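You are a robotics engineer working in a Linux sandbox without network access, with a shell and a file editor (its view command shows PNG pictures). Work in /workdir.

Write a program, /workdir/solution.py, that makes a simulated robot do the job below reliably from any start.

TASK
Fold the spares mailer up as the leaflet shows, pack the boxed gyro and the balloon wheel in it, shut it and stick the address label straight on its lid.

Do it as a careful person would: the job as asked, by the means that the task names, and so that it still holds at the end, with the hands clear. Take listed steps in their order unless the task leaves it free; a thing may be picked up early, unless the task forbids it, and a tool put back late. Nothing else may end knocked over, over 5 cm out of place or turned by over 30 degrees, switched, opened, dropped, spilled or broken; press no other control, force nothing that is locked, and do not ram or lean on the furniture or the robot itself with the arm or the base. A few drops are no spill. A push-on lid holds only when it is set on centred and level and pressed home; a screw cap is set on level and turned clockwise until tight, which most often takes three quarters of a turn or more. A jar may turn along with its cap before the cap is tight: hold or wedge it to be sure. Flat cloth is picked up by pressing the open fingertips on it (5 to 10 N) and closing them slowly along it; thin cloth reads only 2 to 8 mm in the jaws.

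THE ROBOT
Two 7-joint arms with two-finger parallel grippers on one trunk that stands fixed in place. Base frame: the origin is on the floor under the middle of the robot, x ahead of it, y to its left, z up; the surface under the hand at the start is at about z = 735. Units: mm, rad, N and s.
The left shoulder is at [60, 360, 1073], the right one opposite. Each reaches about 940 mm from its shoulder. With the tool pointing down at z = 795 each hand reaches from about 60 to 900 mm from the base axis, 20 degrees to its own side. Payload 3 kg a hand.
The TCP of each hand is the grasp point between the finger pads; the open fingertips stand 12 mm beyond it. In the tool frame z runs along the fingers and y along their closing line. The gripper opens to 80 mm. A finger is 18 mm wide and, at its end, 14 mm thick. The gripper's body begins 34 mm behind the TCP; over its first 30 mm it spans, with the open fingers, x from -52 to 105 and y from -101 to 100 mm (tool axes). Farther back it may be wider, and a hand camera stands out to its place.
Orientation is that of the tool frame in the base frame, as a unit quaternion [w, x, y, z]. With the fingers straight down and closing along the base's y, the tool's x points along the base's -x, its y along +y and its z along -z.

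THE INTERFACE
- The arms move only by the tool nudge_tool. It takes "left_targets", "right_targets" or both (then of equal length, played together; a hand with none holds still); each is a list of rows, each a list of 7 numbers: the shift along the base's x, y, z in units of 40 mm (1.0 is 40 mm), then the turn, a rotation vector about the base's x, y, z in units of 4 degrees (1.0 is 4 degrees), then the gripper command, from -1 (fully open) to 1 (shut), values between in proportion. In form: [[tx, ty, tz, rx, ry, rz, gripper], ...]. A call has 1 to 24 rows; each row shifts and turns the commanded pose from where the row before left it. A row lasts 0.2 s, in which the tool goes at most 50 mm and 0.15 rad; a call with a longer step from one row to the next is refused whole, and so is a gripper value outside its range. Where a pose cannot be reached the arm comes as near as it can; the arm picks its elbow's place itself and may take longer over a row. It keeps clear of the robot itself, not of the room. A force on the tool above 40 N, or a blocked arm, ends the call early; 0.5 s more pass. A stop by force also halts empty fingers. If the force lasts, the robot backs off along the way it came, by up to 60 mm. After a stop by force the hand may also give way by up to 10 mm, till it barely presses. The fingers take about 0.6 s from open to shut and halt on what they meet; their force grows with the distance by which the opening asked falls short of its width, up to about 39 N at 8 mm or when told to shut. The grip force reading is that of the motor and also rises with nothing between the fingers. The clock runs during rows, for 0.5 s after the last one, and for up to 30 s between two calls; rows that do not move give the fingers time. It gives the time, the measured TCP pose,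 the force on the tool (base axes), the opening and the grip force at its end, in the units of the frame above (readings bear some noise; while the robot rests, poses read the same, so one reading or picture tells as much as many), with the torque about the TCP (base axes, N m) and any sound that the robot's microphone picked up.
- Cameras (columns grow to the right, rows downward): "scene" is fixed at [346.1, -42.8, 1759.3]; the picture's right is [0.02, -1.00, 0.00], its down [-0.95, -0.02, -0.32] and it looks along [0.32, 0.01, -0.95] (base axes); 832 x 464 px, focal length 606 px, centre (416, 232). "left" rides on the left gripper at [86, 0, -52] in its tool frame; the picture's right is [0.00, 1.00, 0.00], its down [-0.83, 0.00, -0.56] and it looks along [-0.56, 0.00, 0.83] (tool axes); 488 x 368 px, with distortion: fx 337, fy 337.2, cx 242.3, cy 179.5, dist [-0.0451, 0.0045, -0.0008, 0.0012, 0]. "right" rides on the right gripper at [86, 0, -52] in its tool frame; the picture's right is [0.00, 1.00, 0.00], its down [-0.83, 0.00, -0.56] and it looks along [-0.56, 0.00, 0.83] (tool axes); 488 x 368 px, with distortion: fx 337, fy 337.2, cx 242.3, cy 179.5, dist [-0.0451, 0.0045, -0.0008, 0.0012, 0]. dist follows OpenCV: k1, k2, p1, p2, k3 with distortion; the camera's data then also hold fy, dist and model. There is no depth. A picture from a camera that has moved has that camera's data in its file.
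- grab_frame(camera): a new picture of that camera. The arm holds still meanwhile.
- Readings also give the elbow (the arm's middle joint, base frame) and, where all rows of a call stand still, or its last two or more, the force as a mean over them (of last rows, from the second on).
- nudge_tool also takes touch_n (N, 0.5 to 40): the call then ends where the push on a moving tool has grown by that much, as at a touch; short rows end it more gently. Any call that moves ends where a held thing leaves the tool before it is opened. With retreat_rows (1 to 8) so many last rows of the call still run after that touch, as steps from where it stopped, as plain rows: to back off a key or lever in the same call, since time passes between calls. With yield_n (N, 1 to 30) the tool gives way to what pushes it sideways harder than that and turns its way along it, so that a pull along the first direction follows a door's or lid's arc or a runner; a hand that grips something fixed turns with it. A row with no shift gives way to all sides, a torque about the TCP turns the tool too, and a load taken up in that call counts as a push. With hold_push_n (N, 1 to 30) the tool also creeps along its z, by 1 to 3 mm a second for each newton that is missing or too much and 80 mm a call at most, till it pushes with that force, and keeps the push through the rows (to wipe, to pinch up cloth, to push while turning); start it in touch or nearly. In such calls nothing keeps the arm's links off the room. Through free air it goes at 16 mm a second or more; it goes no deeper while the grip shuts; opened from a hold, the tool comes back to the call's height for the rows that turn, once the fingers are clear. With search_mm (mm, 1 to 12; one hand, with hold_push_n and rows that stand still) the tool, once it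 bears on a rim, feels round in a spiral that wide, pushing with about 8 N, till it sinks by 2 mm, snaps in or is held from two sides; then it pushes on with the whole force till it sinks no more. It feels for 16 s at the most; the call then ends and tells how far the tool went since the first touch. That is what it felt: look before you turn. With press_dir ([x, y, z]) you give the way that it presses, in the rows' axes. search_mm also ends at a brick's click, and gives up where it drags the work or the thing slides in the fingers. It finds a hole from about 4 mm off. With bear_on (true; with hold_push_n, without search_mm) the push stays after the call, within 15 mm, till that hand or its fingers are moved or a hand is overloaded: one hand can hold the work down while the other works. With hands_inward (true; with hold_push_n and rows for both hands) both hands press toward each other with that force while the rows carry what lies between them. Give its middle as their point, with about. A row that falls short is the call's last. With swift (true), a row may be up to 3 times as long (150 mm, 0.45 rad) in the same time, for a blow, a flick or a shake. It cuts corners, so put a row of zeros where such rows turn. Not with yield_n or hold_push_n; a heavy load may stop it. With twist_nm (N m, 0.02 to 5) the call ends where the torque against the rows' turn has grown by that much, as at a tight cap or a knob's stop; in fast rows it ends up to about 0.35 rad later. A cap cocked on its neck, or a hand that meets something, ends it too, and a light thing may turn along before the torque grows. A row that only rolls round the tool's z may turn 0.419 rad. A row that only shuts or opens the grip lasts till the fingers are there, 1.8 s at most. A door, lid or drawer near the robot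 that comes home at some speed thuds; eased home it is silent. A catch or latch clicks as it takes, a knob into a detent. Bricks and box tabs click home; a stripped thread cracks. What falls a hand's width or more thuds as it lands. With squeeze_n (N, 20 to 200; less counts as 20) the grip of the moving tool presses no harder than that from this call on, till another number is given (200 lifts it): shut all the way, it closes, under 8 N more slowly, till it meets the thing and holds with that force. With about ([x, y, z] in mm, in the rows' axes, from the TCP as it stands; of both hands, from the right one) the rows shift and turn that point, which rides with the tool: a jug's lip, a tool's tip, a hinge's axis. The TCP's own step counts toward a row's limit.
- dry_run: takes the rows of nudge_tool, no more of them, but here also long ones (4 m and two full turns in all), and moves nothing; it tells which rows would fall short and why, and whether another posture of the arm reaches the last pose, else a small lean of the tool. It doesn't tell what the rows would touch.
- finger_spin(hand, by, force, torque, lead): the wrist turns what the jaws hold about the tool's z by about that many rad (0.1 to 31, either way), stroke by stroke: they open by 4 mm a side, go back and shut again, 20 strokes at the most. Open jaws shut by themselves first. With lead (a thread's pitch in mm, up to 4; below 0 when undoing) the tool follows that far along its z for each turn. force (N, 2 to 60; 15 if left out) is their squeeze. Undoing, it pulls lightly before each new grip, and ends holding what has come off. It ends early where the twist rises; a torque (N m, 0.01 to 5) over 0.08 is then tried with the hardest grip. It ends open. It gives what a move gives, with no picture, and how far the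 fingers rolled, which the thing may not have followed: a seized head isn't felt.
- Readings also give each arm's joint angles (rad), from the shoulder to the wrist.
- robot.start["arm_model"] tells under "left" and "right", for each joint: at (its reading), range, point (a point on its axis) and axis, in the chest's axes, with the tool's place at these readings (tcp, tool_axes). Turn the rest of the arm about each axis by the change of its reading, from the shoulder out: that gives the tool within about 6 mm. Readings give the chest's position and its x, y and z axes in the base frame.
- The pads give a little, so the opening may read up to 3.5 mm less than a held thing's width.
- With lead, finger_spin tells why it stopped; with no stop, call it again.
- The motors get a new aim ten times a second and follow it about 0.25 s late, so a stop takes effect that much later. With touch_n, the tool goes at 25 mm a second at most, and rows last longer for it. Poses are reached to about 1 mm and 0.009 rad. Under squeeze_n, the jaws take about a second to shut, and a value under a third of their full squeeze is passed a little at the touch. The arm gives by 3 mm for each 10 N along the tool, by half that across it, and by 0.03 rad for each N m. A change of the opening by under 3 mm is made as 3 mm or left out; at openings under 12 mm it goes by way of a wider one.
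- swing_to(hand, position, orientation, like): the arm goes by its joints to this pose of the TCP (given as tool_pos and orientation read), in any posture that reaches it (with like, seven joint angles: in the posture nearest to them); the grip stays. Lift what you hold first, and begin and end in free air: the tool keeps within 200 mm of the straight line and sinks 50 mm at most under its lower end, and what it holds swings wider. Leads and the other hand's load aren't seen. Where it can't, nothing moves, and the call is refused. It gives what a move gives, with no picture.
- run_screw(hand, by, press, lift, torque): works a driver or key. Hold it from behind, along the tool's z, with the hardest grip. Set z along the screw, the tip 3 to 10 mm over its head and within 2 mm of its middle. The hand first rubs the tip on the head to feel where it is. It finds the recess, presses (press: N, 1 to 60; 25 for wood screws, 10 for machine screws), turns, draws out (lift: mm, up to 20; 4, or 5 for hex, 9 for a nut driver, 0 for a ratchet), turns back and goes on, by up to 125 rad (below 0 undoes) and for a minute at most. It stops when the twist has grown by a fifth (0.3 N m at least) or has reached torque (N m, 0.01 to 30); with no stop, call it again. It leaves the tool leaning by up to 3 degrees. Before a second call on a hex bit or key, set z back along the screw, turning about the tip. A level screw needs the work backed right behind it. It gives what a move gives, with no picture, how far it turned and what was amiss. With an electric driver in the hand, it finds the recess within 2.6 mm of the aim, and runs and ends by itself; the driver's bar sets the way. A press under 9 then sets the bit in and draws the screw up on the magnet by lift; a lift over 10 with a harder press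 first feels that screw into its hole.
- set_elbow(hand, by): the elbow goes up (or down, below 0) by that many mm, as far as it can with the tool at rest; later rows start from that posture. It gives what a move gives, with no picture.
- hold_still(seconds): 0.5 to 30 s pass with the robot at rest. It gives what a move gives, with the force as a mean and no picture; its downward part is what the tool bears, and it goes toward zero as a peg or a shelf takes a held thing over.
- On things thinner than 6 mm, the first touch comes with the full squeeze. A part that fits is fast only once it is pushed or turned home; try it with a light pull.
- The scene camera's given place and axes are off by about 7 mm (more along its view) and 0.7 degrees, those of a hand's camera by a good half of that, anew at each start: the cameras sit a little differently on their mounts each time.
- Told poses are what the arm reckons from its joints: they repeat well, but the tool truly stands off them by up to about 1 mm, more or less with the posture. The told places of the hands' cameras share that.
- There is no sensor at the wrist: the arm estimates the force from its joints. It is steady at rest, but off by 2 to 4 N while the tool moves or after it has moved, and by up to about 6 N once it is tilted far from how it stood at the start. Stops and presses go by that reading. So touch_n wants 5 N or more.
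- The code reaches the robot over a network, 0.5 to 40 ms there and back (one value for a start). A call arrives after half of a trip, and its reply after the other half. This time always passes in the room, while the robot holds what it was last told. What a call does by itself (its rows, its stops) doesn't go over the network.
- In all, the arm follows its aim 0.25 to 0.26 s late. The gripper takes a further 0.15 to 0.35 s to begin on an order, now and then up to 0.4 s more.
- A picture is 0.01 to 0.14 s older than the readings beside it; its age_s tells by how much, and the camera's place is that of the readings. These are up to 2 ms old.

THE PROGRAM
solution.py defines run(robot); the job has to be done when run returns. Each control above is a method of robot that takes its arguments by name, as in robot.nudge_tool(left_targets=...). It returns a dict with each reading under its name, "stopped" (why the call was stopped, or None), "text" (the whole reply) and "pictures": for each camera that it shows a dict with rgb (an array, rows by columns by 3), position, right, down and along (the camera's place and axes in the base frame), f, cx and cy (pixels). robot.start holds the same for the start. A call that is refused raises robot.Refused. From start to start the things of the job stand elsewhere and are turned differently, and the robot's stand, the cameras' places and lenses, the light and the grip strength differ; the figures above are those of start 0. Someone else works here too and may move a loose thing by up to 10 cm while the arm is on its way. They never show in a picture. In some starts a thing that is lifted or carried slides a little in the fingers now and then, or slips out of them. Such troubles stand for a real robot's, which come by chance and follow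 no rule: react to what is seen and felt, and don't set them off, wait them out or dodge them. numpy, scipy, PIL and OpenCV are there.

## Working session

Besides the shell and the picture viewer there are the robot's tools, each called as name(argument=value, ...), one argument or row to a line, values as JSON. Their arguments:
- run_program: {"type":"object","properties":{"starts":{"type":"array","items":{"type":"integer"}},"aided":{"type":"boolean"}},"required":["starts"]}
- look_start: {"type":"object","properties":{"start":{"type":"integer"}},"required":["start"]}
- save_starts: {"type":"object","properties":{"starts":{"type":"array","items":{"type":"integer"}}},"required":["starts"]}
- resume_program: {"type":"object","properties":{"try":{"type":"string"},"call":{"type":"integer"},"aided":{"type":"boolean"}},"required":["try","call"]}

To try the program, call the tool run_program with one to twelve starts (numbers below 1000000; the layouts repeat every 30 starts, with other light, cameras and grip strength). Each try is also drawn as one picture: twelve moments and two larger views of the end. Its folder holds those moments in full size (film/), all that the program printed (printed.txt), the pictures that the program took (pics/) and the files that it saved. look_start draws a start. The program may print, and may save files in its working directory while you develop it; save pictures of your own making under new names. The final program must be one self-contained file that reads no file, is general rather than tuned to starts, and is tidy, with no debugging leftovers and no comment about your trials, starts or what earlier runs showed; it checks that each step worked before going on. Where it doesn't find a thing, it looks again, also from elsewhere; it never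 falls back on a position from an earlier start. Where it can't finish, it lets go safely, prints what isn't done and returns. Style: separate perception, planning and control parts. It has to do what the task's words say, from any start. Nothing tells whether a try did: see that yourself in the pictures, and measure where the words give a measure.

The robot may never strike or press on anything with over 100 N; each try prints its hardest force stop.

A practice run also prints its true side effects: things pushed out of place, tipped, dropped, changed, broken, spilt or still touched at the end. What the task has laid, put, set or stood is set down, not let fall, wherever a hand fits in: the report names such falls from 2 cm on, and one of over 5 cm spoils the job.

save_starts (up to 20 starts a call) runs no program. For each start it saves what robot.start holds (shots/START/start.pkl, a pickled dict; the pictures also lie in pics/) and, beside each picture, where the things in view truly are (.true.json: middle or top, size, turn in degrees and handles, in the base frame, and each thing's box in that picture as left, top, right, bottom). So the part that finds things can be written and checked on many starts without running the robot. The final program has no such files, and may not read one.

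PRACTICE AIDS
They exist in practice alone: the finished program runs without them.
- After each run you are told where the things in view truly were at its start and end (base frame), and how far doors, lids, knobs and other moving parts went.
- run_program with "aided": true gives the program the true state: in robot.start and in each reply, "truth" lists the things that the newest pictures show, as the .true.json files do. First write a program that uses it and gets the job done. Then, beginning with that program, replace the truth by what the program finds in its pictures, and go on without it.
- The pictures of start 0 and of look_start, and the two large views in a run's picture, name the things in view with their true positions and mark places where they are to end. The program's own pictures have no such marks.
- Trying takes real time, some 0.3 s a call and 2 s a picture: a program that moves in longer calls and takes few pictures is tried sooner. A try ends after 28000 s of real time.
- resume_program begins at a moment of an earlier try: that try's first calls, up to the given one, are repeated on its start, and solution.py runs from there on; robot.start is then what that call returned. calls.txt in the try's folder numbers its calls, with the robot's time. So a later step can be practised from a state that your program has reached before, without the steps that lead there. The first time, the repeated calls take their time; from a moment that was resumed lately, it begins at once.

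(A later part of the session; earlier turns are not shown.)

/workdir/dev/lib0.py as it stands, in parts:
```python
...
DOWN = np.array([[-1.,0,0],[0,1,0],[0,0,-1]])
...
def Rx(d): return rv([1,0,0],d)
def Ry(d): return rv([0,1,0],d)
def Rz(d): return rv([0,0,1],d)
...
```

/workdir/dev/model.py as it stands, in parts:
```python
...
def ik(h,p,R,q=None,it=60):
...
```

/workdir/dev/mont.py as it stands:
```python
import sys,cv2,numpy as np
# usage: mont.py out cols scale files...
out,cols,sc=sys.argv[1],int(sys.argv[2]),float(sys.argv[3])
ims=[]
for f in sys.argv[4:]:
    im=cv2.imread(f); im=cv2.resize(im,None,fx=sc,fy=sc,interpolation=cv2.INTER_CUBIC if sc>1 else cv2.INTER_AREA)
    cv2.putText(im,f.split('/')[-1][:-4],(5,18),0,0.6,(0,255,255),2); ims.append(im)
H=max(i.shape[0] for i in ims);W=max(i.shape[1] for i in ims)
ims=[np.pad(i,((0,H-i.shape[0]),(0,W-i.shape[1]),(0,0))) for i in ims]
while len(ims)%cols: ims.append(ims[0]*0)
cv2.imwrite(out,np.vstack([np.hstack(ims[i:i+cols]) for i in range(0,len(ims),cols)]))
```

```bash
cd /workdir; ls; cat dev/lib0.py; cat dev/model.py; cat dev/cam.py
```

```text
dev
pics
runs
shots
solution.py
start0
tmp
tools_mont.py
import numpy as np, cv2, math, pickle, json
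from scipy.spatial.transform import Rotation as Rot, Slerp
np.set_printoptions(precision=1, suppress=True, linewidth=200)
DOWN = np.array([[-1.,0,0],[0,1,0],[0,0,-1]])
def rv(axis, deg): 
    a=np.array(axis,float); return Rot.from_rotvec(a/np.linalg.norm(a)*math.radians(deg)).as_matrix()
def Rx(d): return rv([1,0,0],d)
def Ry(d): return rv([0,1,0],d)
def Rz(d): return rv([0,0,1],d)
def q2m(q): return Rot.from_quat([q[1],q[2],q[3],q[0]]).as_matrix()
def m2q(m):
    q=Rot.from_matrix(m).as_quat(); return [float(q[3]),float(q[0]),float(q[1]),float(q[2])]
HANDS=('left','right')
class Arms:
    def __init__(s, robot):
        s.r=robot; s.last=robot.start; s.n=0
        s.p={h:np.array(s.last[h+'_tool_pos'],float) for h in HANDS}
        s.R={h:q2m(s.last[h+'_orientation']) for h in HANDS}
        s.g={h:s.last[h+'_gripper_width'] for h in HANDS}
    def meas(s,h): return np.array(s.last[h+'_tool_pos'],float), q2m(s.last[h+'_orientation'])
    def sync(s,h): s.p[h],s.R[h]=s.meas(h)
    def rows(s,h,poses):
        out=[];p,R=s.p[h],s.R[h]
        for (p2,R2,g) in poses:
            out.append([float(v) for v in np.r_[(p2-p)/40, np.degrees(Rot.from_matrix(R2@R.T).as_rotvec())/4, np.clip(1-g/40,-1,1)]])
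            p,R=p2,R2
        return out
    def line(s,a,b,n):
        sl=Slerp([0,1],Rot.from_matrix([a[1],b[1]]))
        return [(a[0]+(b[0]-a[0])*t, sl(t).as_matrix(), b[2]) for t in np.arange(1,n+1)/n]
    def count(s,a,b,step=40,turn=7):
        return max(1,math.ceil(np.linalg.norm(b[0]-a[0])/step), math.ceil(np.degrees(Rot.from_matrix(b[1]@a[1].T).magnitude())/turn))
    def play(s,paths,**kw):
        n=len(next(iter(paths.values())))
        for i in range(0,n,24):
            args={h+'_targets':s.rows(h,paths[h][i:i+24]) for h in paths}
            s.last=s.r.nudge_tool(**args,**kw)
            for h in paths: s.p[h],s.R[h],s.g[h]=paths[h][i:i+24][-1]
            if s.last['stopped']:
                print('STOPPED',s.last['stopped'][:90])
                if 'touch_n' not in kw: s.report('stop'); raise RuntimeError('stop')
                for h in paths: s.sync(h)
                break
        return s.last
    def move(s,step=40,turn=7,n=None,left=None,right=None,**kw):
        T={}
        for h,t in (('left',left),('right',right)):
            if t is not None:
                t=list(t)+[None]*(3-len(t))
                T[h]=(s.p[h] if t[0] is None else np.array(t[0],float), s.R[h] if t[1] is None else t[1], s.g[h] if t[2] is None else t[2])
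        n=n or max(s.count((s.p[h],s.R[h]),T[h],step,turn) for h in T)
        return s.play({h:s.line((s.p[h],s.R[h]),T[h],n) for h in T},**kw)
    def report(s,tag=''):
        for h in HANDS:
            p,R=s.meas(h)
            print(tag,h,'p',p,'err',p-s.p[h],'aerr %.1f'%np.degrees(Rot.from_matrix(R@s.R[h].T).magnitude()),'F',s.last[h+'_wrist_force'],'w',s.last[h+'_gripper_width'],'q',s.last[h+'_joint angles'])
SHORT={'front wall':'F','back wall':'B','lid':'lid','left front ear':'LFe','right front ear':'RFe','left back ear':'LBe','right back ear':'RBe','left outer wall':'Lo','left wall top':'Lt','left inner wall':'Li','right outer wall':'Ro','right wall top':'Rt','right inner wall':'Ri','left lid wing':'Lw','right lid wing':'Rw'}
def things(r): return {t['name']:t for t in r.get('truth',[])}
def tr(r,tag=''):
    T=things(r); m=T.get('spares mailer')
    s=' '.join('%s=%.0f'%(SHORT.get(n[14:],n[14:]),t['now']) for n,t in sorted(T.items()) if 'now' in t)
    print(tag,(m['centre'],m['yaw'],m['tilt']) if m else None,'|',s, '|', r.get('sound',''))
class Frame:
    def __init__(s,c,yaw): s.c=np.array([c[0],c[1],748.5]); s.R=Rz(yaw)
    def P(s,*p): return s.c+s.R@np.array(p,float)
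def mframe(r):
    m=things(r)['spares mailer']; return Frame(m['centre'],m['yaw']+90)
import numpy as np, cv2, pickle, math
from scipy.spatial import ConvexHull, cKDTree
from scipy.spatial.transform import Rotation as Rot
from lib0 import Rx,Ry,Rz,DOWN,rv
AM=pickle.load(open('/workdir/shots/0/start.pkl','rb'))['arm_model']
CH=np.array([0,0,1073.])
def fk(h,q):
    m=AM[h];R=np.eye(3);t=np.zeros(3);ax=[];pt=[]
    for i in range(7):
        a=np.array(m['axis'][i]);a=a/np.linalg.norm(a);p=np.array(m['point'][i])
        ax.append(R@a);pt.append(R@p+t+CH)
        Q=Rot.from_rotvec(a*(q[i]-m['at'][i])).as_matrix()
        t=R@(p-Q@p)+t;R=R@Q
    return R@np.array(m['tcp'])+t+CH,R@np.array(m['tool_axes']).T,np.array(ax),np.array(pt)
def ik(h,p,R,q=None,it=60):
    m=AM[h];lo,hi=np.array(m['range']).T;q=np.array(m['at'] if q is None else q,float)
    for k in range(it):
        P,Q,ax,pt=fk(h,q)
        e=np.r_[(p-P)/300,Rot.from_matrix(R@Q.T).as_rotvec()]
        J=np.r_[np.cross(ax,P-pt).T/300,ax.T]
        Ji=J.T@np.linalg.inv(J@J.T+1e-3*np.eye(6))
        g=-0.1*np.array([0,0,1,0,0,0,0])*q+0.3*(np.maximum(0,lo+0.3-q)-np.maximum(0,q-hi+0.3))
        d=Ji@e+(np.eye(7)-Ji@J)@g*(k<it-8)
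        q=np.clip(q+d*min(1,0.3/(np.abs(d).max()+1e-9)),lo,hi)
    P,Q,ax,pt=fk(h,q)
    return q,np.linalg.norm(p-P)+300*Rot.from_matrix(R@Q.T).magnitude(),np.minimum(q-lo,hi-q)
def box(x,y,z): return np.array([[a,b,c] for a in x for b in y for c in z],float)
def cyl(a,b,r,n=12):
    a,b=np.array(a,float),np.array(b,float);d=(b-a)/np.linalg.norm(b-a);e=np.cross(d,[0.3,0.5,0.8]);e/=np.linalg.norm(e);f=np.cross(d,e)
    return np.array([c+r*(e*math.cos(t)+f*math.sin(t)) for c in (a,b) for t in np.arange(n)*2*math.pi/n])
def hand_parts(g):
    P={}
    for s,n in ((1,'+'),(-1,'-')):
        o=g/2
        P['tip'+n]=box((-9,9),(s*o,s*(o+14)),(-6,12))
        P['fin'+n]=np.r_[box((-9,9),(s*(o+9),s*(o+14)),(-6,)),box((-11,11),(s*(o+10),s*(o+26)),(-23,-34))]
    P['body']=np.r_[box((-19,19),(-95,95),(-34,)),box((-23,23),(-101,101),(-46,-100)),box((-31,31),(-35,35),(-75,-100)),box((-20,20),(-92,92),(-112,))]
    P['block']=box((-52,-28),(-18,18),(-83,-45))
    P['cam']=np.array([[x,y,z] for x,z in ((94,-47),(111,-68),(92,-81),(73,-61)) for y in (-14,14)],float)
    P['brk']=cyl((25,0,-94),(85,0,-70),5,6)
    P['l7']=cyl((0,0,-100),(0,0,-200),45)
    P['grip']=box((-25,25),(30,92),(-160,-112))
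    P['cable']=box((-8,8),(-100,-40),(-128,-100))
    return P
def hand(p,R,g,h=None,q=None):
    P={k:v@R.T+p for k,v in hand_parts(g).items()}
    if h is not None:
        _,_,ax,pt=fk(h,q)
        w=pt[5];top=p-R[:,2]*210
        P['l6']=cyl(p-R[:,2]*200,p-R[:,2]*262,48)
        P['wrist']=cyl(w-ax[5]*50,w+ax[5]*50,52)
        d=(pt[4]-pt[3]);P['fore']=cyl(w,pt[3],55)
    return P
def extr(poly): return np.array([[u,v,z] for u,v in poly for z in (-1.5,1.5)],float)
def mir(poly): return poly+[(u,-v) for u,v in poly[::-1]]
def hinge(pv,ax,a):
    R=rv(ax,a) if abs(a)>1e-9 else np.eye(3);pv=np.array(pv,float);T=np.eye(4);T[:3,:3]=R;T[:3,3]=pv-R@pv;return T
def mailer(**a):
    g=lambda k:a.get(k,0);T={'base':hinge((56.5,0,0),(0,1,0),g('pitch'))@hinge((0,98*np.sign(g('roll')),0),(-1,0,0),g('roll'))};S={'base':mir([(-56.5,98),(56.5,98)])}
    T['F']=T['base']@hinge((-56.5,0,0),(0,1,0),g('F'));S['F']=mir([(-56.5,96),(-114,96)])
    T['B']=T['base']@hinge((56.5,0,0),(0,-1,0),g('B'));S['B']=mir([(56.5,96),(114,96)])
    T['lid']=T['B']@hinge((114,0,0),(0,-1,0),g('lid'));S['lid']=mir([(114,87),(224,87)])
    T['tuck']=T['lid']@hinge((224,0,0),(0,-1,0),g('tuck'));S['tuck']=mir([(224,83),(260,83),(272,77),(278,62)])
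    for s,n in ((1,'L'),(-1,'R')):
        H=lambda v,k:hinge((0,s*v,0),(s,0,0),g(n+k))
        for w,t in (('F',-1),('B',1)):
            T[n+w+'e']=T[w]@H(95,w+'e');S[n+w+'e']=[(t*u,s*v) for u,v in ((59,95),(59,145),(63,149),(97,149),(111,125),(113,95))]
        T[n+'o']=T['base']@H(98,'o');S[n+'o']=[(-58,s*98),(58,s*98),(58,s*156),(-58,s*156)]
        T[n+'t']=T[n+'o']@H(156,'t');S[n+'t']=[(-54,s*156),(54,s*156),(54,s*163),(-54,s*163)]
        T[n+'i']=T[n+'t']@H(163,'i');S[n+'i']=[(-54,s*163),(54,s*163),(51,s*220),(-51,s*220)]
        T[n+'w']=T['lid']@H(87,'w');S[n+'w']=[(u,s*v) for u,v in ((117,87),(120,101),(130,114),(145,127),(164,137),(197,137),(217,87))]
    return {k:extr(S[k])@T[k][:3,:3].T+T[k][:3,3] for k in S},T
def room(du=0):
    return {'board':box((-117+du,283+du),(-450,450),(-13.5,-1.5)),'table':box((-127+du,500),(-600,600),(-40,-13.5)),
            'feeder':box((65+du,183+du),(-405,-285),(-1.5,73.5)),'label':box((41+du,131+du),(-378,-312),(73.4,74))}
def gap(A,B):
    """separating-axis clearance of two convex point sets (lower bound; negative = overlap)"""
    if (A.min(0)-B.max(0)).max()>25 or (B.min(0)-A.max(0)).max()>25: return 25
    D=(A[:,None]-B[None]).reshape(-1,3);return float(ConvexHull(D).equations[:,3].max())
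def clear(A,B,lim=8,skip=()):
    out=[(round(gap(a,b),1),i,j) for i,a in A.items() for j,b in B.items() if not any((i.startswith(s) and j==t) for s,t in skip)]
    return sorted(o for o in out if o[0]<lim)
def draw(groups,view,size=(520,420),scale=1.1,centre=(0,0,70)):
    az,el=view;a,e=math.radians(az),math.radians(el)
    d=np.array([math.cos(a)*math.cos(e),math.sin(a)*math.cos(e),-math.sin(e)]);r=np.array([math.sin(a),-math.cos(a),0]);dn=np.cross(d,r)
    W,H=size;im=np.full((H,W,3),255,np.uint8);Z=np.full((H,W),1e9);ID=np.zeros((H,W),int);k=0
    for P,col in groups:
        for V in P.values():
            k+=1;S=(V-centre)@np.array([r,dn,d]).T*scale+[W/2,H/2,0];hl=ConvexHull(S)
            for tri,eq in zip(hl.simplices,hl.equations):
                if eq[2]>-1e-3: continue
                m=np.zeros((H,W),np.uint8);cv2.fillConvexPoly(m,np.round(S[tri,:2]*8).astype(np.int32),1,8,3);y,x=np.nonzero(m)
                z=np.clip(-(eq[0]*x+eq[1]*y+eq[3])/eq[2],S[tri,2].min(),S[tri,2].max());ok=z<Z[y,x]
                Z[y[ok],x[ok]]=z[ok];ID[y[ok],x[ok]]=k;im[y[ok],x[ok]]=np.array(col)*(0.65-0.3*eq[2]-0.12*eq[1]).clip(0,1)
    im[1:,1:][(ID[1:,1:]!=ID[:-1,1:])|(ID[1:,1:]!=ID[1:,:-1])]=0
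    return im
import numpy as np, cv2
def project(c,P):
    d=np.asarray(P,float)-c['position']
    z=d@c['along'];x=d@c['right']/z;y=d@c['down']/z
    if c.get('dist') is not None:
        k1,k2,p1,p2,k3=c['dist'];r2=np.minimum(x*x+y*y,2.5);k=1+k1*r2+k2*r2**2+k3*r2**3
        x,y=x*k+2*p1*x*y+p2*(r2+2*x*x),y*k+p1*(r2+2*y*y)+2*p2*x*y
    u=np.stack([c['cx']+c['f']*x,c['cy']+c.get('fy',c['f'])*y],-1)
    u[z<1]=-1e4
    return u
def rectify(c,x0,x1,y0,y1,z,s):
    X,Y=np.meshgrid(np.arange(x1,x0,-1/s),np.arange(y1,y0,-1/s),indexing='ij')
    u=project(c,np.stack([X,Y,X*0+z],-1)).astype(np.float32)
    return cv2.remap(c['rgb'],u[...,0],u[...,1],cv2.INTER_CUBIC)
```

```bash
cd /workdir; cat solution.py | tail -60; ls runs; ls shots/4 shots/4/pics; cat shots/4/pics/000_scene.true.json | head -120
```

```text
        return out
    def line(s,a,b,n):
        sl=Slerp([0,1],Rot.from_matrix([a[1],b[1]]))
        return [(a[0]+(b[0]-a[0])*t, sl(t).as_matrix(), b[2]) for t in np.arange(1,n+1)/n]
    def count(s,a,b,step=40,turn=7):
        return max(1,math.ceil(np.linalg.norm(b[0]-a[0])/step), math.ceil(np.degrees(Rot.from_matrix(b[1]@a[1].T).magnitude())/turn))
    def play(s,paths,**kw):
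        n=len(next(iter(paths.values())))
        for i in range(0,n,24):
            args={h+'_targets':s.rows(h,paths[h][i:i+24]) for h in paths}
            s.last=s.r.nudge_tool(**args,**kw)
            for h in paths: s.p[h],s.R[h],s.g[h]=paths[h][i:i+24][-1]
            if s.last['stopped']:
                print('STOPPED',s.last['stopped'][:90])
                if 'touch_n' not in kw: s.report('stop'); raise RuntimeError('stop')
                for h in paths: s.sync(h)
                break
        return s.last
    def move(s,step=40,turn=7,n=None,left=None,right=None,**kw):
        T={}
        for h,t in (('left',left),('right',right)):
            if t is not None:
                t=list(t)+[None]*(3-len(t))
                T[h]=(s.p[h] if t[0] is None else np.array(t[0],float), s.R[h] if t[1] is None else t[1], s.g[h] if t[2] is None else t[2])
        n=n or max(s.count((s.p[h],s.R[h]),T[h],step,turn) for h in T)
        return s.play({h:s.line((s.p[h],s.R[h]),T[h],n) for h in T},**kw)
    def report(s,tag=''):
        for h in HANDS:
            p,R=s.meas(h)
            print(tag,h,'p',p,'err',p-s.p[h],'aerr %.1f'%np.degrees(Rot.from_matrix(R@s.R[h].T).magnitude()),'F',s.last[h+'_wrist_force'],'w',s.last[h+'_gripper_width'],'q',s.last[h+'_joint angles'])
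SHORT={'front wall':'F','back wall':'B','lid':'lid','left front ear':'LFe','right front ear':'RFe','left back ear':'LBe','right back ear':'RBe','left outer wall':'Lo','left wall top':'Lt','left inner wall':'Li','right outer wall':'Ro','right wall top':'Rt','right inner wall':'Ri','left lid wing':'Lw','right lid wing':'Rw'}
def things(r): return {t['name']:t for t in r.get('truth',[])}
def tr(r,tag=''):
    T=things(r); m=T.get('spares mailer')
    s=' '.join('%s=%.0f'%(SHORT.get(n[14:],n[14:]),t['now']) for n,t in sorted(T.items()) if 'now' in t)
    print(tag,(m['centre'],m['yaw'],m['tilt']) if m else None,'|',s, '|', r.get('sound',''))
class Frame:
    def __init__(s,c,yaw): s.c=np.array([c[0],c[1],748.5]); s.R=Rz(yaw)
    def P(s,*p): return s.c+s.R@np.array(p,float)
def mframe(r):
    m=things(r)['spares mailer']; return Frame(m['centre'],m['yaw']+90)
def run(robot):
    A=Arms(robot); M=mframe(robot.start)
    def st(tag):
        T=things(A.last); a=[T.get('spares mailer '+n,{}).get('now') for n in ('front wall','right front ear')]
        print(tag,A.meas('right')[0]-M.c,A.last['right_wrist_force'],a,T['spares mailer']['centre'],T['spares mailer']['yaw'],T['spares mailer']['tilt'],A.last['left_wrist_force'],A.last.get('sound')); return a[0]
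    RR=M.R@Ry(-45)@DOWN
    A.g['right']=0; A.g['left']=80
    def tip(u,z,a=0):
        return M.P(u,-20,z)-RR@np.array([-9 if a<135 else 9,0,12.])
    def push(a,r=46):
        c,s=math.cos(math.radians(a)),math.sin(math.radians(a))
        return tip(-56.5-r*c-1.5*s,r*s-1.5*c,a)
    last=100
    for dwell in (0,3,6,12,24):
        A.play({'right':[(push(a),RR,0) for a in range(last,131,10)]}); st('at')
        if dwell: A.last=robot.hold_still(seconds=dwell); st('dwell %d'%dwell)
        last=60
        A.play({'right':[(push(a),RR,0) for a in (110,90,75,60)]}); st('free')
    A.last=robot.hold_still(seconds=10); st('rest')
002_start1
005_start0
006_start4
007_start0
008_start4
009_start4
010_start4
011_start4
012_start4
013_start4
014_start4
015_start4
016_start4
017_start4
018_start4
019_start4
020_start4
021_start4
022_start4
023_start4
shots/4:
pics
start.pkl

shots/4/pics:
000_left.json
000_left.png
000_left.true.json
000_right.json
000_right.png
000_right.true.json
000_scene.json
000_scene.png
000_scene.true.json
{"time_s": 0.0, "things": [{"name": "spares mailer", "centre": [572.0, -120.0, 748.0], "size": [196.0, 113.0, 3.0], "yaw": -90.0, "tilt": 0, "foot_top_z": [747.0, 750.0], "box": [369, 232, 464, 301]}, {"name": "boxed gyro", "centre": [691.0, 137.0, 755.0], "size": [75.0, 45.0, 17.0], "yaw": -103.0, "tilt": 0, "foot_top_z": [747.0, 764.0]}, {"name": "spares mailer inside", "top": [576.0, -120.0, 750.0], "size": [152.0, 86.0], "yaw": -90.0}, {"name": "balloon wheel", "centre": [607.0, 246.0, 755.0], "size": [52.0, 52.0, 17.0], "yaw": -101.0, "tilt": 0, "foot_top_z": [747.0, 764.0], "box": [346, 171, 368, 185]}, {"name": "address label", "centre": [658.0, -465.0, 822.0], "size": [66.0, 90.0, 0.0], "yaw": -90.0, "tilt": 0, "foot_top_z": [821.0, 823.0], "box":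 [525, 306, 594, 350]}, {"name": "spares mailer right front ear", "centre": [488.0, -240.0, 748.0], "handles": [[492.0, -259.0, 748.0]], "moves": "turns", "axis": [-1.0, 0.0, 0.0], "pivot": [486.0, -215.0, 748.0], "now": -0.0, "shut_open": [90.0, 0.0], "box": [385, 300, 422, 324]}, {"name": "spares mailer right wall top", "centre": [572.0, -280.0, 748.0], "moves": "turns", "axis": [-1.0, 0.0, 0.0], "pivot": [572.0, -276.0, 748.0], "now": -0.0, "shut_open": [90.0, 0.0], "box": [429, 300, 480, 321]}, {"name": "spares mailer right inner wall", "centre": [572.0, -312.0, 748.0], "handles": [[572.0, -332.0, 748.0]], "moves": "turns", "axis": [-1.0, 0.0, 0.0], "pivot": [572.0, -283.0, 748.0], "now": -0.0, "shut_open": [90.0, 0.0], "box": [430, 302, 495, 340]}, {"name": "spares mailer right outer wall", "centre": [572.0, -248.0, 748.0], "moves": "turns", "axis": [-1.0, 0.0, 0.0], "pivot": [572.0, -218.0, 748.0], "now": 0.0, "shut_open": [90.0, 0.0], "box": [412, 283, 480, 320]}, {"name": "spares mailer front wall", "centre": [487.0, -120.0, 748.0], "moves": "turns", "axis": [0.0, 1.0, 0.0], "pivot": [515.0, -120.0, 748.0], "now": 0.0, "shut_open": [90.0, 0.0], "box": [344, 248, 411, 310]}, {"name": "spares mailer right back ear", "centre": [656.0, -240.0, 748.0], "handles": [[652.0, -259.0, 748.0]], "moves": "turns", "axis": [-1.0, 0.0, 0.0], "pivot": [658.0, -215.0, 748.0], "now": 0.0, "shut_open": [90.0, 0.0], "box": [464, 273, 494, 297]}, {"name": "spares mailer left inner wall", "centre": [572.0, 72.0, 748.0], "handles": [[572.0, 92.0, 748.0]], "moves": "turns", "axis": [1.0, 0.0, 0.0], "pivot": [572.0, 43.0, 748.0], "now": -0.0, "shut_open": [90.0, 0.0], "box": [349, 207, 401, 232]}, {"name": "spares mailer back wall", "centre": [658.0, -120.0, 748.0], "moves": "turns", "axis":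 [0.0, -1.0, 0.0], "pivot": [628.0, -120.0, 748.0], "now": -0.0, "shut_open": [90.0, 0.0], "box": [425, 228, 487, 282]}, {"name": "black project board", "centre": [655.0, -120.0, 741.0], "size": [900.0, 400.0, 12.0], "yaw": -90.0, "tilt": 0, "foot_top_z": [735.0, 747.0], "box": [288, 160, 685, 459]}, {"name": "label feeder", "centre": [696.0, -465.0, 784.0], "size": [120.0, 118.0, 75.0], "yaw": -90.0, "tilt": 0, "foot_top_z": [747.0, 822.0], "box": [528, 290, 629, 384]}, {"name": "spares mailer left wall top", "centre": [572.0, 40.0, 748.0], "moves": "turns", "axis": [1.0, 0.0, 0.0], "pivot": [572.0, 36.0, 748.0], "now": -0.0, "shut_open": [90.0, 0.0], "box": [358, 218, 402, 232]}]}
```

View /workdir/start0/pics/000_scene.png

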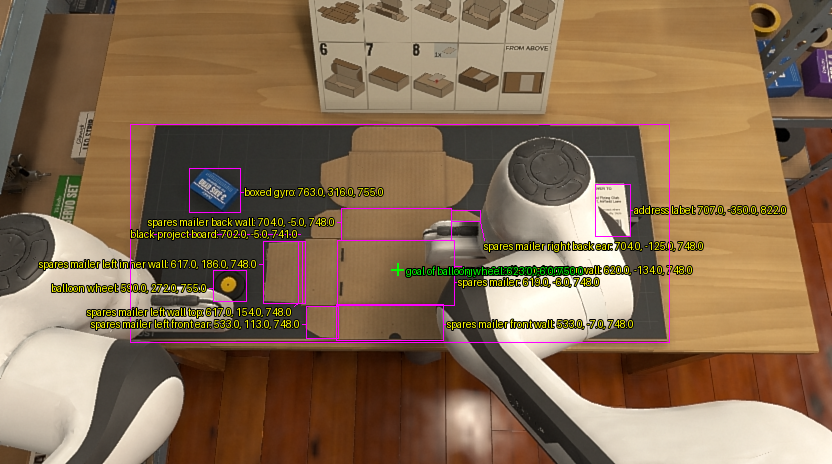

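```bash
cd /workdir; ls tmp pics runs/023_start4 runs/023_start4/film runs/006_start4 runs/006_start4/pics; cat runs/023_start4/calls.txt | head -50
```

```text
pics:

runs/006_start4:
calls.txt
film
film.png
pics
pics.pkl
printed.txt
solution.py

runs/006_start4/pics:
000_left.json
000_left.png
000_right.json
000_right.png
000_scene.json
000_scene.png
003_right.json
003_right.png
006_right.json
006_right.png
008_right.json
008_right.png
012_right.json
012_right.png
014_right.json
014_right.png
016_right.json
016_right.png
018_right.json
018_right.png
021_right.json
021_right.png
023_right.json
023_right.png
025_right.json
025_right.png
028_right.json
028_right.png
032_right.json
032_right.png
034_right.json
034_right.png
039_right.json
039_right.png

runs/023_start4:
calls.txt
film
film.png
printed.txt
solution.py

runs/023_start4/film:
00_27s.png
01_33s.png
02_33s.png
03_39s.png
04_49s.png
05_49s.png
06_65s.png
07_65s.png
08_92s.png
09_104s.png
10_104s.png
11_104s.png

tmp:
a.png
b.png
m1.png
m2.png
1 3.3 s nudge_tool
2 4.6 s nudge_tool
3 5.7 s nudge_tool
4 8.4 s nudge_tool
5 9.7 s nudge_tool
6 14.2 s nudge_tool
7 20.9 s nudge_tool
8 22.1 s nudge_tool
9 24.7 s nudge_tool
10 24.7 s grab_frame
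11 25.8 s nudge_tool
12 27.3 s nudge_tool
13 30.1 s nudge_tool
14 31.7 s nudge_tool
15 33.0 s nudge_tool
16 35.1 s nudge_tool
17 38.6 s hold_still
18 39.9 s nudge_tool
19 42.1 s nudge_tool
20 48.6 s hold_still
21 49.9 s nudge_tool
22 52.0 s nudge_tool
23 64.5 s hold_still
24 65.8 s nudge_tool
25 68.0 s nudge_tool
26 92.5 s hold_still
27 93.8 s nudge_tool
28 104.3 s hold_still
```

```bash
cd /workdir; python3 dev/mont.py tmp/a.png 4 0.7 runs/006_start4/pics/0[0-3][1-9]_right.png; python3 -c "
from PIL import Image; print(Image.open('/workdir/tmp/a.png').size)"
```

```text
(1368, 1032)
```

View /workdir/tmp/a.png

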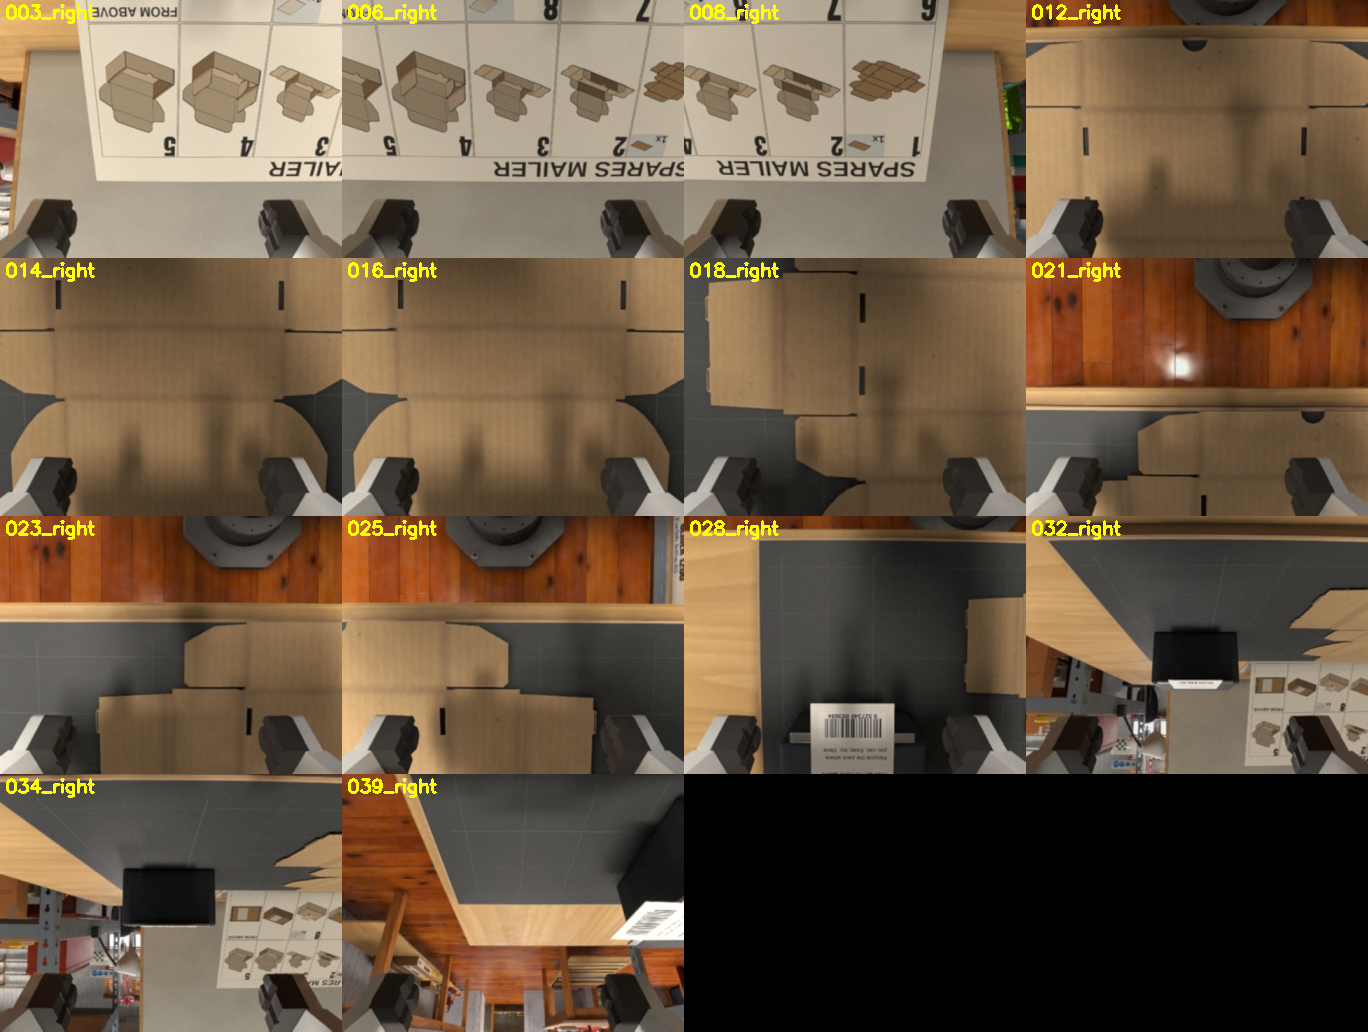

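```bash
cd /workdir
python3 - <<E
import json
for s in range(30):
    T=json.load(open(f'shots/{s}/pics/000_scene.true.json'))['things']
    m=[t for t in T if t['name']=='spares mailer']
    print(s,len(T),m[0]['centre'][:2] if m else None,m[0]['yaw'] if m else None,end=' | ')
E
cat > dev/ikscan.py <<E
from model import *
def H(s,psi,lu=0,lo=0): return Rx(-s*lo)@Ry(lu)@Rz(-s*psi)@DOWN
def scan(h,c,path):
    s=1 if h=='left' else -1
    q=None;out=[]
    # turn first
    p0,R0=path[0]
    from scipy.spatial.transform import Slerp
    for (p,a) in path:
        if q is None:
            for t in np.linspace(0.1,1,10):
                q,e,m=ik(h,np.array([c[0],c[1],748.5])+np.array([p[0],s*p[1],p[2]+100*(1-t)]),H(s,*(np.array(a)*t)),q,it=20)
        q,e,m=ik(h,np.array([c[0],c[1],748.5])+np.array([p[0],s*p[1],p[2]]),H(s,*a),q)
        out.append('%.0f/%.2f(q%d)'%(e,m.min(),m.argmin()+1))
    return ' '.join(out)
if __name__=='__main__':
  for x in (531,589):
    for y in (-144,-20,20,96):
        near,far=('left','right') if y>0 else ('right','left')
        print(x,y,'front',far,scan(far,(x,y),[((-118,0,-15),(0,-22)),((-118,0,-15),(0,-30)),((-45,0,12),(0,-20)),((60,0,160),(0,-22))]),'| back',scan(near,(x,y),[((107,0,12),(180,20)),((107,0,12),(180,30)),((200,0,110),(180,20)),((38,0,36),(180,30))]))
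        print('      near as front',scan(near,(x,y),[((-118,0,-15),(0,-22)),((-118,0,-15),(0,-30))]))
E
cd dev; python3 ikscan.py
```

```text
0 16 [619.0, -6.0] -90.0 | 1 16 [572.0, -71.0] -77.0 | 2 16 [567.0, -22.0] -91.0 | 3 16 [567.0, -144.0] -91.0 | 4 16 [572.0, -120.0] -90.0 | 5 16 [569.0, 26.0] -90.0 | 6 16 [572.0, -120.0] -90.0 | 7 16 [561.0, -114.0] -90.0 | 8 16 [573.0, -46.0] -90.0 | 9 16 [572.0, 80.0] -90.0 | 10 16 [569.0, -21.0] -90.0 | 11 16 [565.0, -52.0] -89.0 | 12 16 [561.0, -74.0] -90.0 | 13 16 [567.0, -55.0] -90.0 | 14 16 [565.0, -51.0] -90.0 | 15 16 [616.0, -11.0] -90.0 | 16 16 [563.0, -77.0] -90.0 | 17 16 [561.0, 28.0] -90.0 | 18 16 [610.0, 18.0] -89.0 | 19 16 [565.0, 96.0] -90.0 | 20 16 [563.0, -30.0] -90.0 | 21 16 [572.0, -70.0] -90.0 | 22 16 [576.0, -51.0] -94.0 | 23 16 [569.0, -39.0] -90.0 | 24 16 [563.0, 30.0] -89.0 | 25 16 [564.0, 30.0] -89.0 | 26 16 [570.0, 56.0] -90.0 | 27 16 [572.0, 30.0] -90.0 | 28 16 [565.0, -5.0] -90.0 | 29 16 [572.0, -20.0] -90.0 | 531 -144 front left 0/0.26(q7) 0/0.15(q7) 0/0.56(q7) 0/0.93(q7) | back 0/0.76(q7) 0/0.74(q7) 0/0.74(q2) 0/0.74(q7)
      near as front 0/0.12(q6) 24/0.00(q6)
531 -20 front left 0/0.25(q7) 0/0.41(q6) 0/0.53(q7) 0/0.98(q7) | back 0/0.74(q2) 0/0.59(q2) 15/0.25(q4) 261/0.00(q2)
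      near as front 0/0.41(q7) 0/0.31(q6)
531 20 front right 0/0.25(q7) 0/0.41(q6) 0/0.53(q7) 0/0.98(q7) | back 0/0.74(q2) 0/0.59(q2) 14/0.27(q4) 261/0.00(q2)
      near as front 0/0.40(q7) 0/0.31(q6)
531 96 front right 0/0.22(q7) 0/0.23(q7) 0/0.53(q7) 0/0.94(q7) | back 0/0.82(q7) 0/0.72(q2) 0/0.65(q2) 0/0.79(q7)
      near as front 0/0.24(q6) 0/0.07(q6)
589 -144 front left 0/0.40(q7) 0/0.18(q7) 0/0.69(q7) 0/0.97(q2) | back 0/0.72(q2) 0/0.54(q2) 28/0.24(q4) 253/0.00(q2)
      near as front 0/0.21(q6) 0/0.02(q6)
589 -20 front left 0/0.20(q7) 0/0.32(q7) 0/0.62(q7) 0/1.06(q6) | back 0/0.49(q2) 28/0.14(q4) 74/0.14(q4) 189/0.00(q2)
      near as front 0/0.27(q7) 0/0.33(q6)
589 20 front right 0/0.21(q7) 0/0.33(q7) 0/0.62(q7) 0/1.06(q6) | back 0/0.49(q2) 28/0.14(q4) 74/0.14(q4) 189/0.00(q2)
      near as front 0/0.23(q7) 0/0.33(q6)
589 96 front right 0/0.31(q7) 0/0.13(q7) 0/0.66(q7) 0/1.05(q7) | back 0/0.66(q2) 0/0.42(q2) 48/0.56(q2) 0/0.80(q7)
      near as front 0/0.31(q6) 0/0.13(q6)
```

```bash
cd /workdir; python3 - <<E
import json,numpy as np,math
for s in range(30):
    T={t['name']:t for t in json.load(open(f'shots/{s}/pics/000_scene.true.json'))['things']}
    m=T['spares mailer'];b=T['black project board'];a=math.radians(b['yaw']+90);R=np.array([[math.cos(a),math.sin(a)],[-math.sin(a),math.cos(a)]])
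    f=lambda n:(np.round(R@(np.array(T[n]['centre'][:2])-b['centre'][:2])).astype(int).tolist(),int(T[n]['yaw']-b['yaw'])) if n in T else None
    print(s,b['centre'][:2],b['yaw'],'M',f('spares mailer'),'feed',f('label feeder'),'lab',f('address label'),'g',f('boxed gyro'),'w',f('balloon wheel')[0])
print(sorted(T))
E
```

```text
0 [702.0, -5.0] -90.0 M ([-83, -1], 0) feed None lab ([5, -345], 0) g ([61, 321], 146) w [-112, 277]Traceback (most recent call last):
  File "<stdin>", line 4, in <module>
KeyError: 'black project board'
```

```bash
cd /workdir; python3 - <<E
import json,numpy as np,math
for s in range(30):
    T={}
    for c in ('scene','left','right'): T.update({t['name']:t for t in json.load(open(f'shots/{s}/pics/000_{c}.true.json'))['things']})
    m=T['spares mailer'];b=T.get('black project board',m);a=math.radians(b['yaw']+90);R=np.array([[math.cos(a),math.sin(a)],[-math.sin(a),math.cos(a)]])
    f=lambda n:' %s %d'%(np.round(R@(np.array(T[n]['centre'][:2])-b['centre'][:2])).astype(int).tolist(),int(T[n]['yaw']-b['yaw'])) if n in T else None
    print(s,'B' if b is not m else '-',b['centre'][:2],b['yaw'],'M',f('spares mailer'),'lab',f('address label'),'g',f('boxed gyro'),'w',f('balloon wheel'))
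E
```

```text
0 B [702.0, -5.0] -90.0 M  [-83, -1] 0 lab  [5, -345] 0 g  [61, 321] 146 w  [-112, 277] -77
1 - [572.0, -71.0] -77.0 M  [0, 0] 0 lab  [1, -340] -14 g  [209, 258] 162 w  [35, 292] 172
2 - [567.0, -22.0] -91.0 M  [0, 0] 0 lab  [89, -344] 0 g  [132, 329] -18 w  [-32, 254] 177
3 - [567.0, -144.0] -91.0 M  [0, 0] 0 lab  [87, -345] 0 g  [122, 306] 8 w  [-19, 332] 87
4 B [655.0, -120.0] -90.0 M  [-83, 0] 0 lab  [3, -345] 0 g  [36, 257] -13 w  [-48, 366] -11
5 - [569.0, 26.0] -90.0 M  [0, 0] 0 lab  [84, -345] 0 g  [122, 274] 144 w  [-28, 369] -87
6 B [655.0, -120.0] -90.0 M  [-83, 0] 0 lab  [3, -345] 0 g  [37, 316] 127 w  [-138, 351] -87
7 - [561.0, -114.0] -90.0 M  [0, 0] 0 lab  [88, -345] 0 g  [146, 297] 15 w  [-9, 285] 35
8 - [573.0, -46.0] -90.0 M  [0, 0] 0 lab  [86, -345] 0 g  [143, 252] -23 w  [46, 355] 106
9 - [572.0, 80.0] -90.0 M  [0, 0] 0 lab  [86, -345] 0 g  [134, 379] 167 w  [95, 254] 234
10 - [569.0, -21.0] -90.0 M  [0, 0] 0 lab  [84, -345] 0 g  [148, 279] -45 w  [109, 380] 97
11 - [565.0, -52.0] -89.0 M  [0, 0] 0 lab  [84, -346] 0 g  [162, 264] 233 w  [14, 353] 72
12 - [561.0, -74.0] -90.0 M  [0, 0] 0 lab  [88, -344] 0 g  [137, 368] -82 w  [-59, 339] 122
13 - [567.0, -55.0] -90.0 M  [0, 0] 0 lab  [89, -345] 0 g  [159, 218] 97 w  [114, 354] 46
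14 - [565.0, -51.0] -90.0 M  [0, 0] 0 lab  [83, -346] 0 g  [149, 294] 74 w  [110, 397] 224
15 - [616.0, -11.0] -90.0 M  [0, 0] 0 lab  [89, -344] 0 g  [126, 276] 137 w  [-74, 270] -40
16 - [563.0, -77.0] -90.0 M  [0, 0] 0 lab  [87, -345] 0 g  [148, 293] 104 w  [-35, 303] 0
17 - [561.0, 28.0] -90.0 M  [0, 0] 0 lab  [88, -344] 0 g  [132, 252] 175 w  [21, 376] 207
18 - [610.0, 18.0] -89.0 M  [0, 0] 0 lab  [84, -346] 0 g  [151, 397] -59 w  [-21, 278] 172
19 B [648.0, 95.0] -90.0 M  [-83, 1] 0 lab  [2, -345] 0 g  [57, 388] 119 w  [-115, 350] 132
20 - [563.0, -30.0] -90.0 M  [0, 0] 0 lab  [86, -345] 0 g  [151, 291] -6 w  [-73, 305] 145
21 - [572.0, -70.0] -90.0 M  [0, 0] 0 lab  [86, -345] 0 g  [121, 356] 110 w  [20, 398] 235
22 - [576.0, -51.0] -94.0 M  [0, 0] 0 lab  [97, -298] 5 g  [109, 303] -70 w  [-5, 308] -23
23 - [569.0, -39.0] -90.0 M  [0, 0] 0 lab  [84, -346] 0 g  [151, 399] 239 w  [58, 329] 121
24 - [563.0, 30.0] -89.0 M  [0, 0] 0 lab  [85, -346] 0 g  [165, 299] 1 w  [-82, 266] -62
25 B [647.0, 31.0] -89.0 M  [-83, 0] 0 lab  [1, -345] 0 g  [80, 347] 152 w  [-75, 374] 249
26 B [653.0, 56.0] -90.0 M  [-83, 0] 0 lab  [5, -345] 0 g  [70, 257] 82 w  [-101, 315] 176
27 - [572.0, 30.0] -90.0 M  [0, 0] 0 lab  [86, -345] 0 g  [123, 262] 228 w  [-2, 350] 131
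28 - [565.0, -5.0] -90.0 M  [0, 0] 0 lab  [86, -345] 0 g  [151, 350] 8 w  [-13, 320] 66
29 - [572.0, -20.0] -90.0 M  [0, 0] 0 lab  [86, -345] 0 g  [146, 341] -34 w  [-83, 276] 228
```

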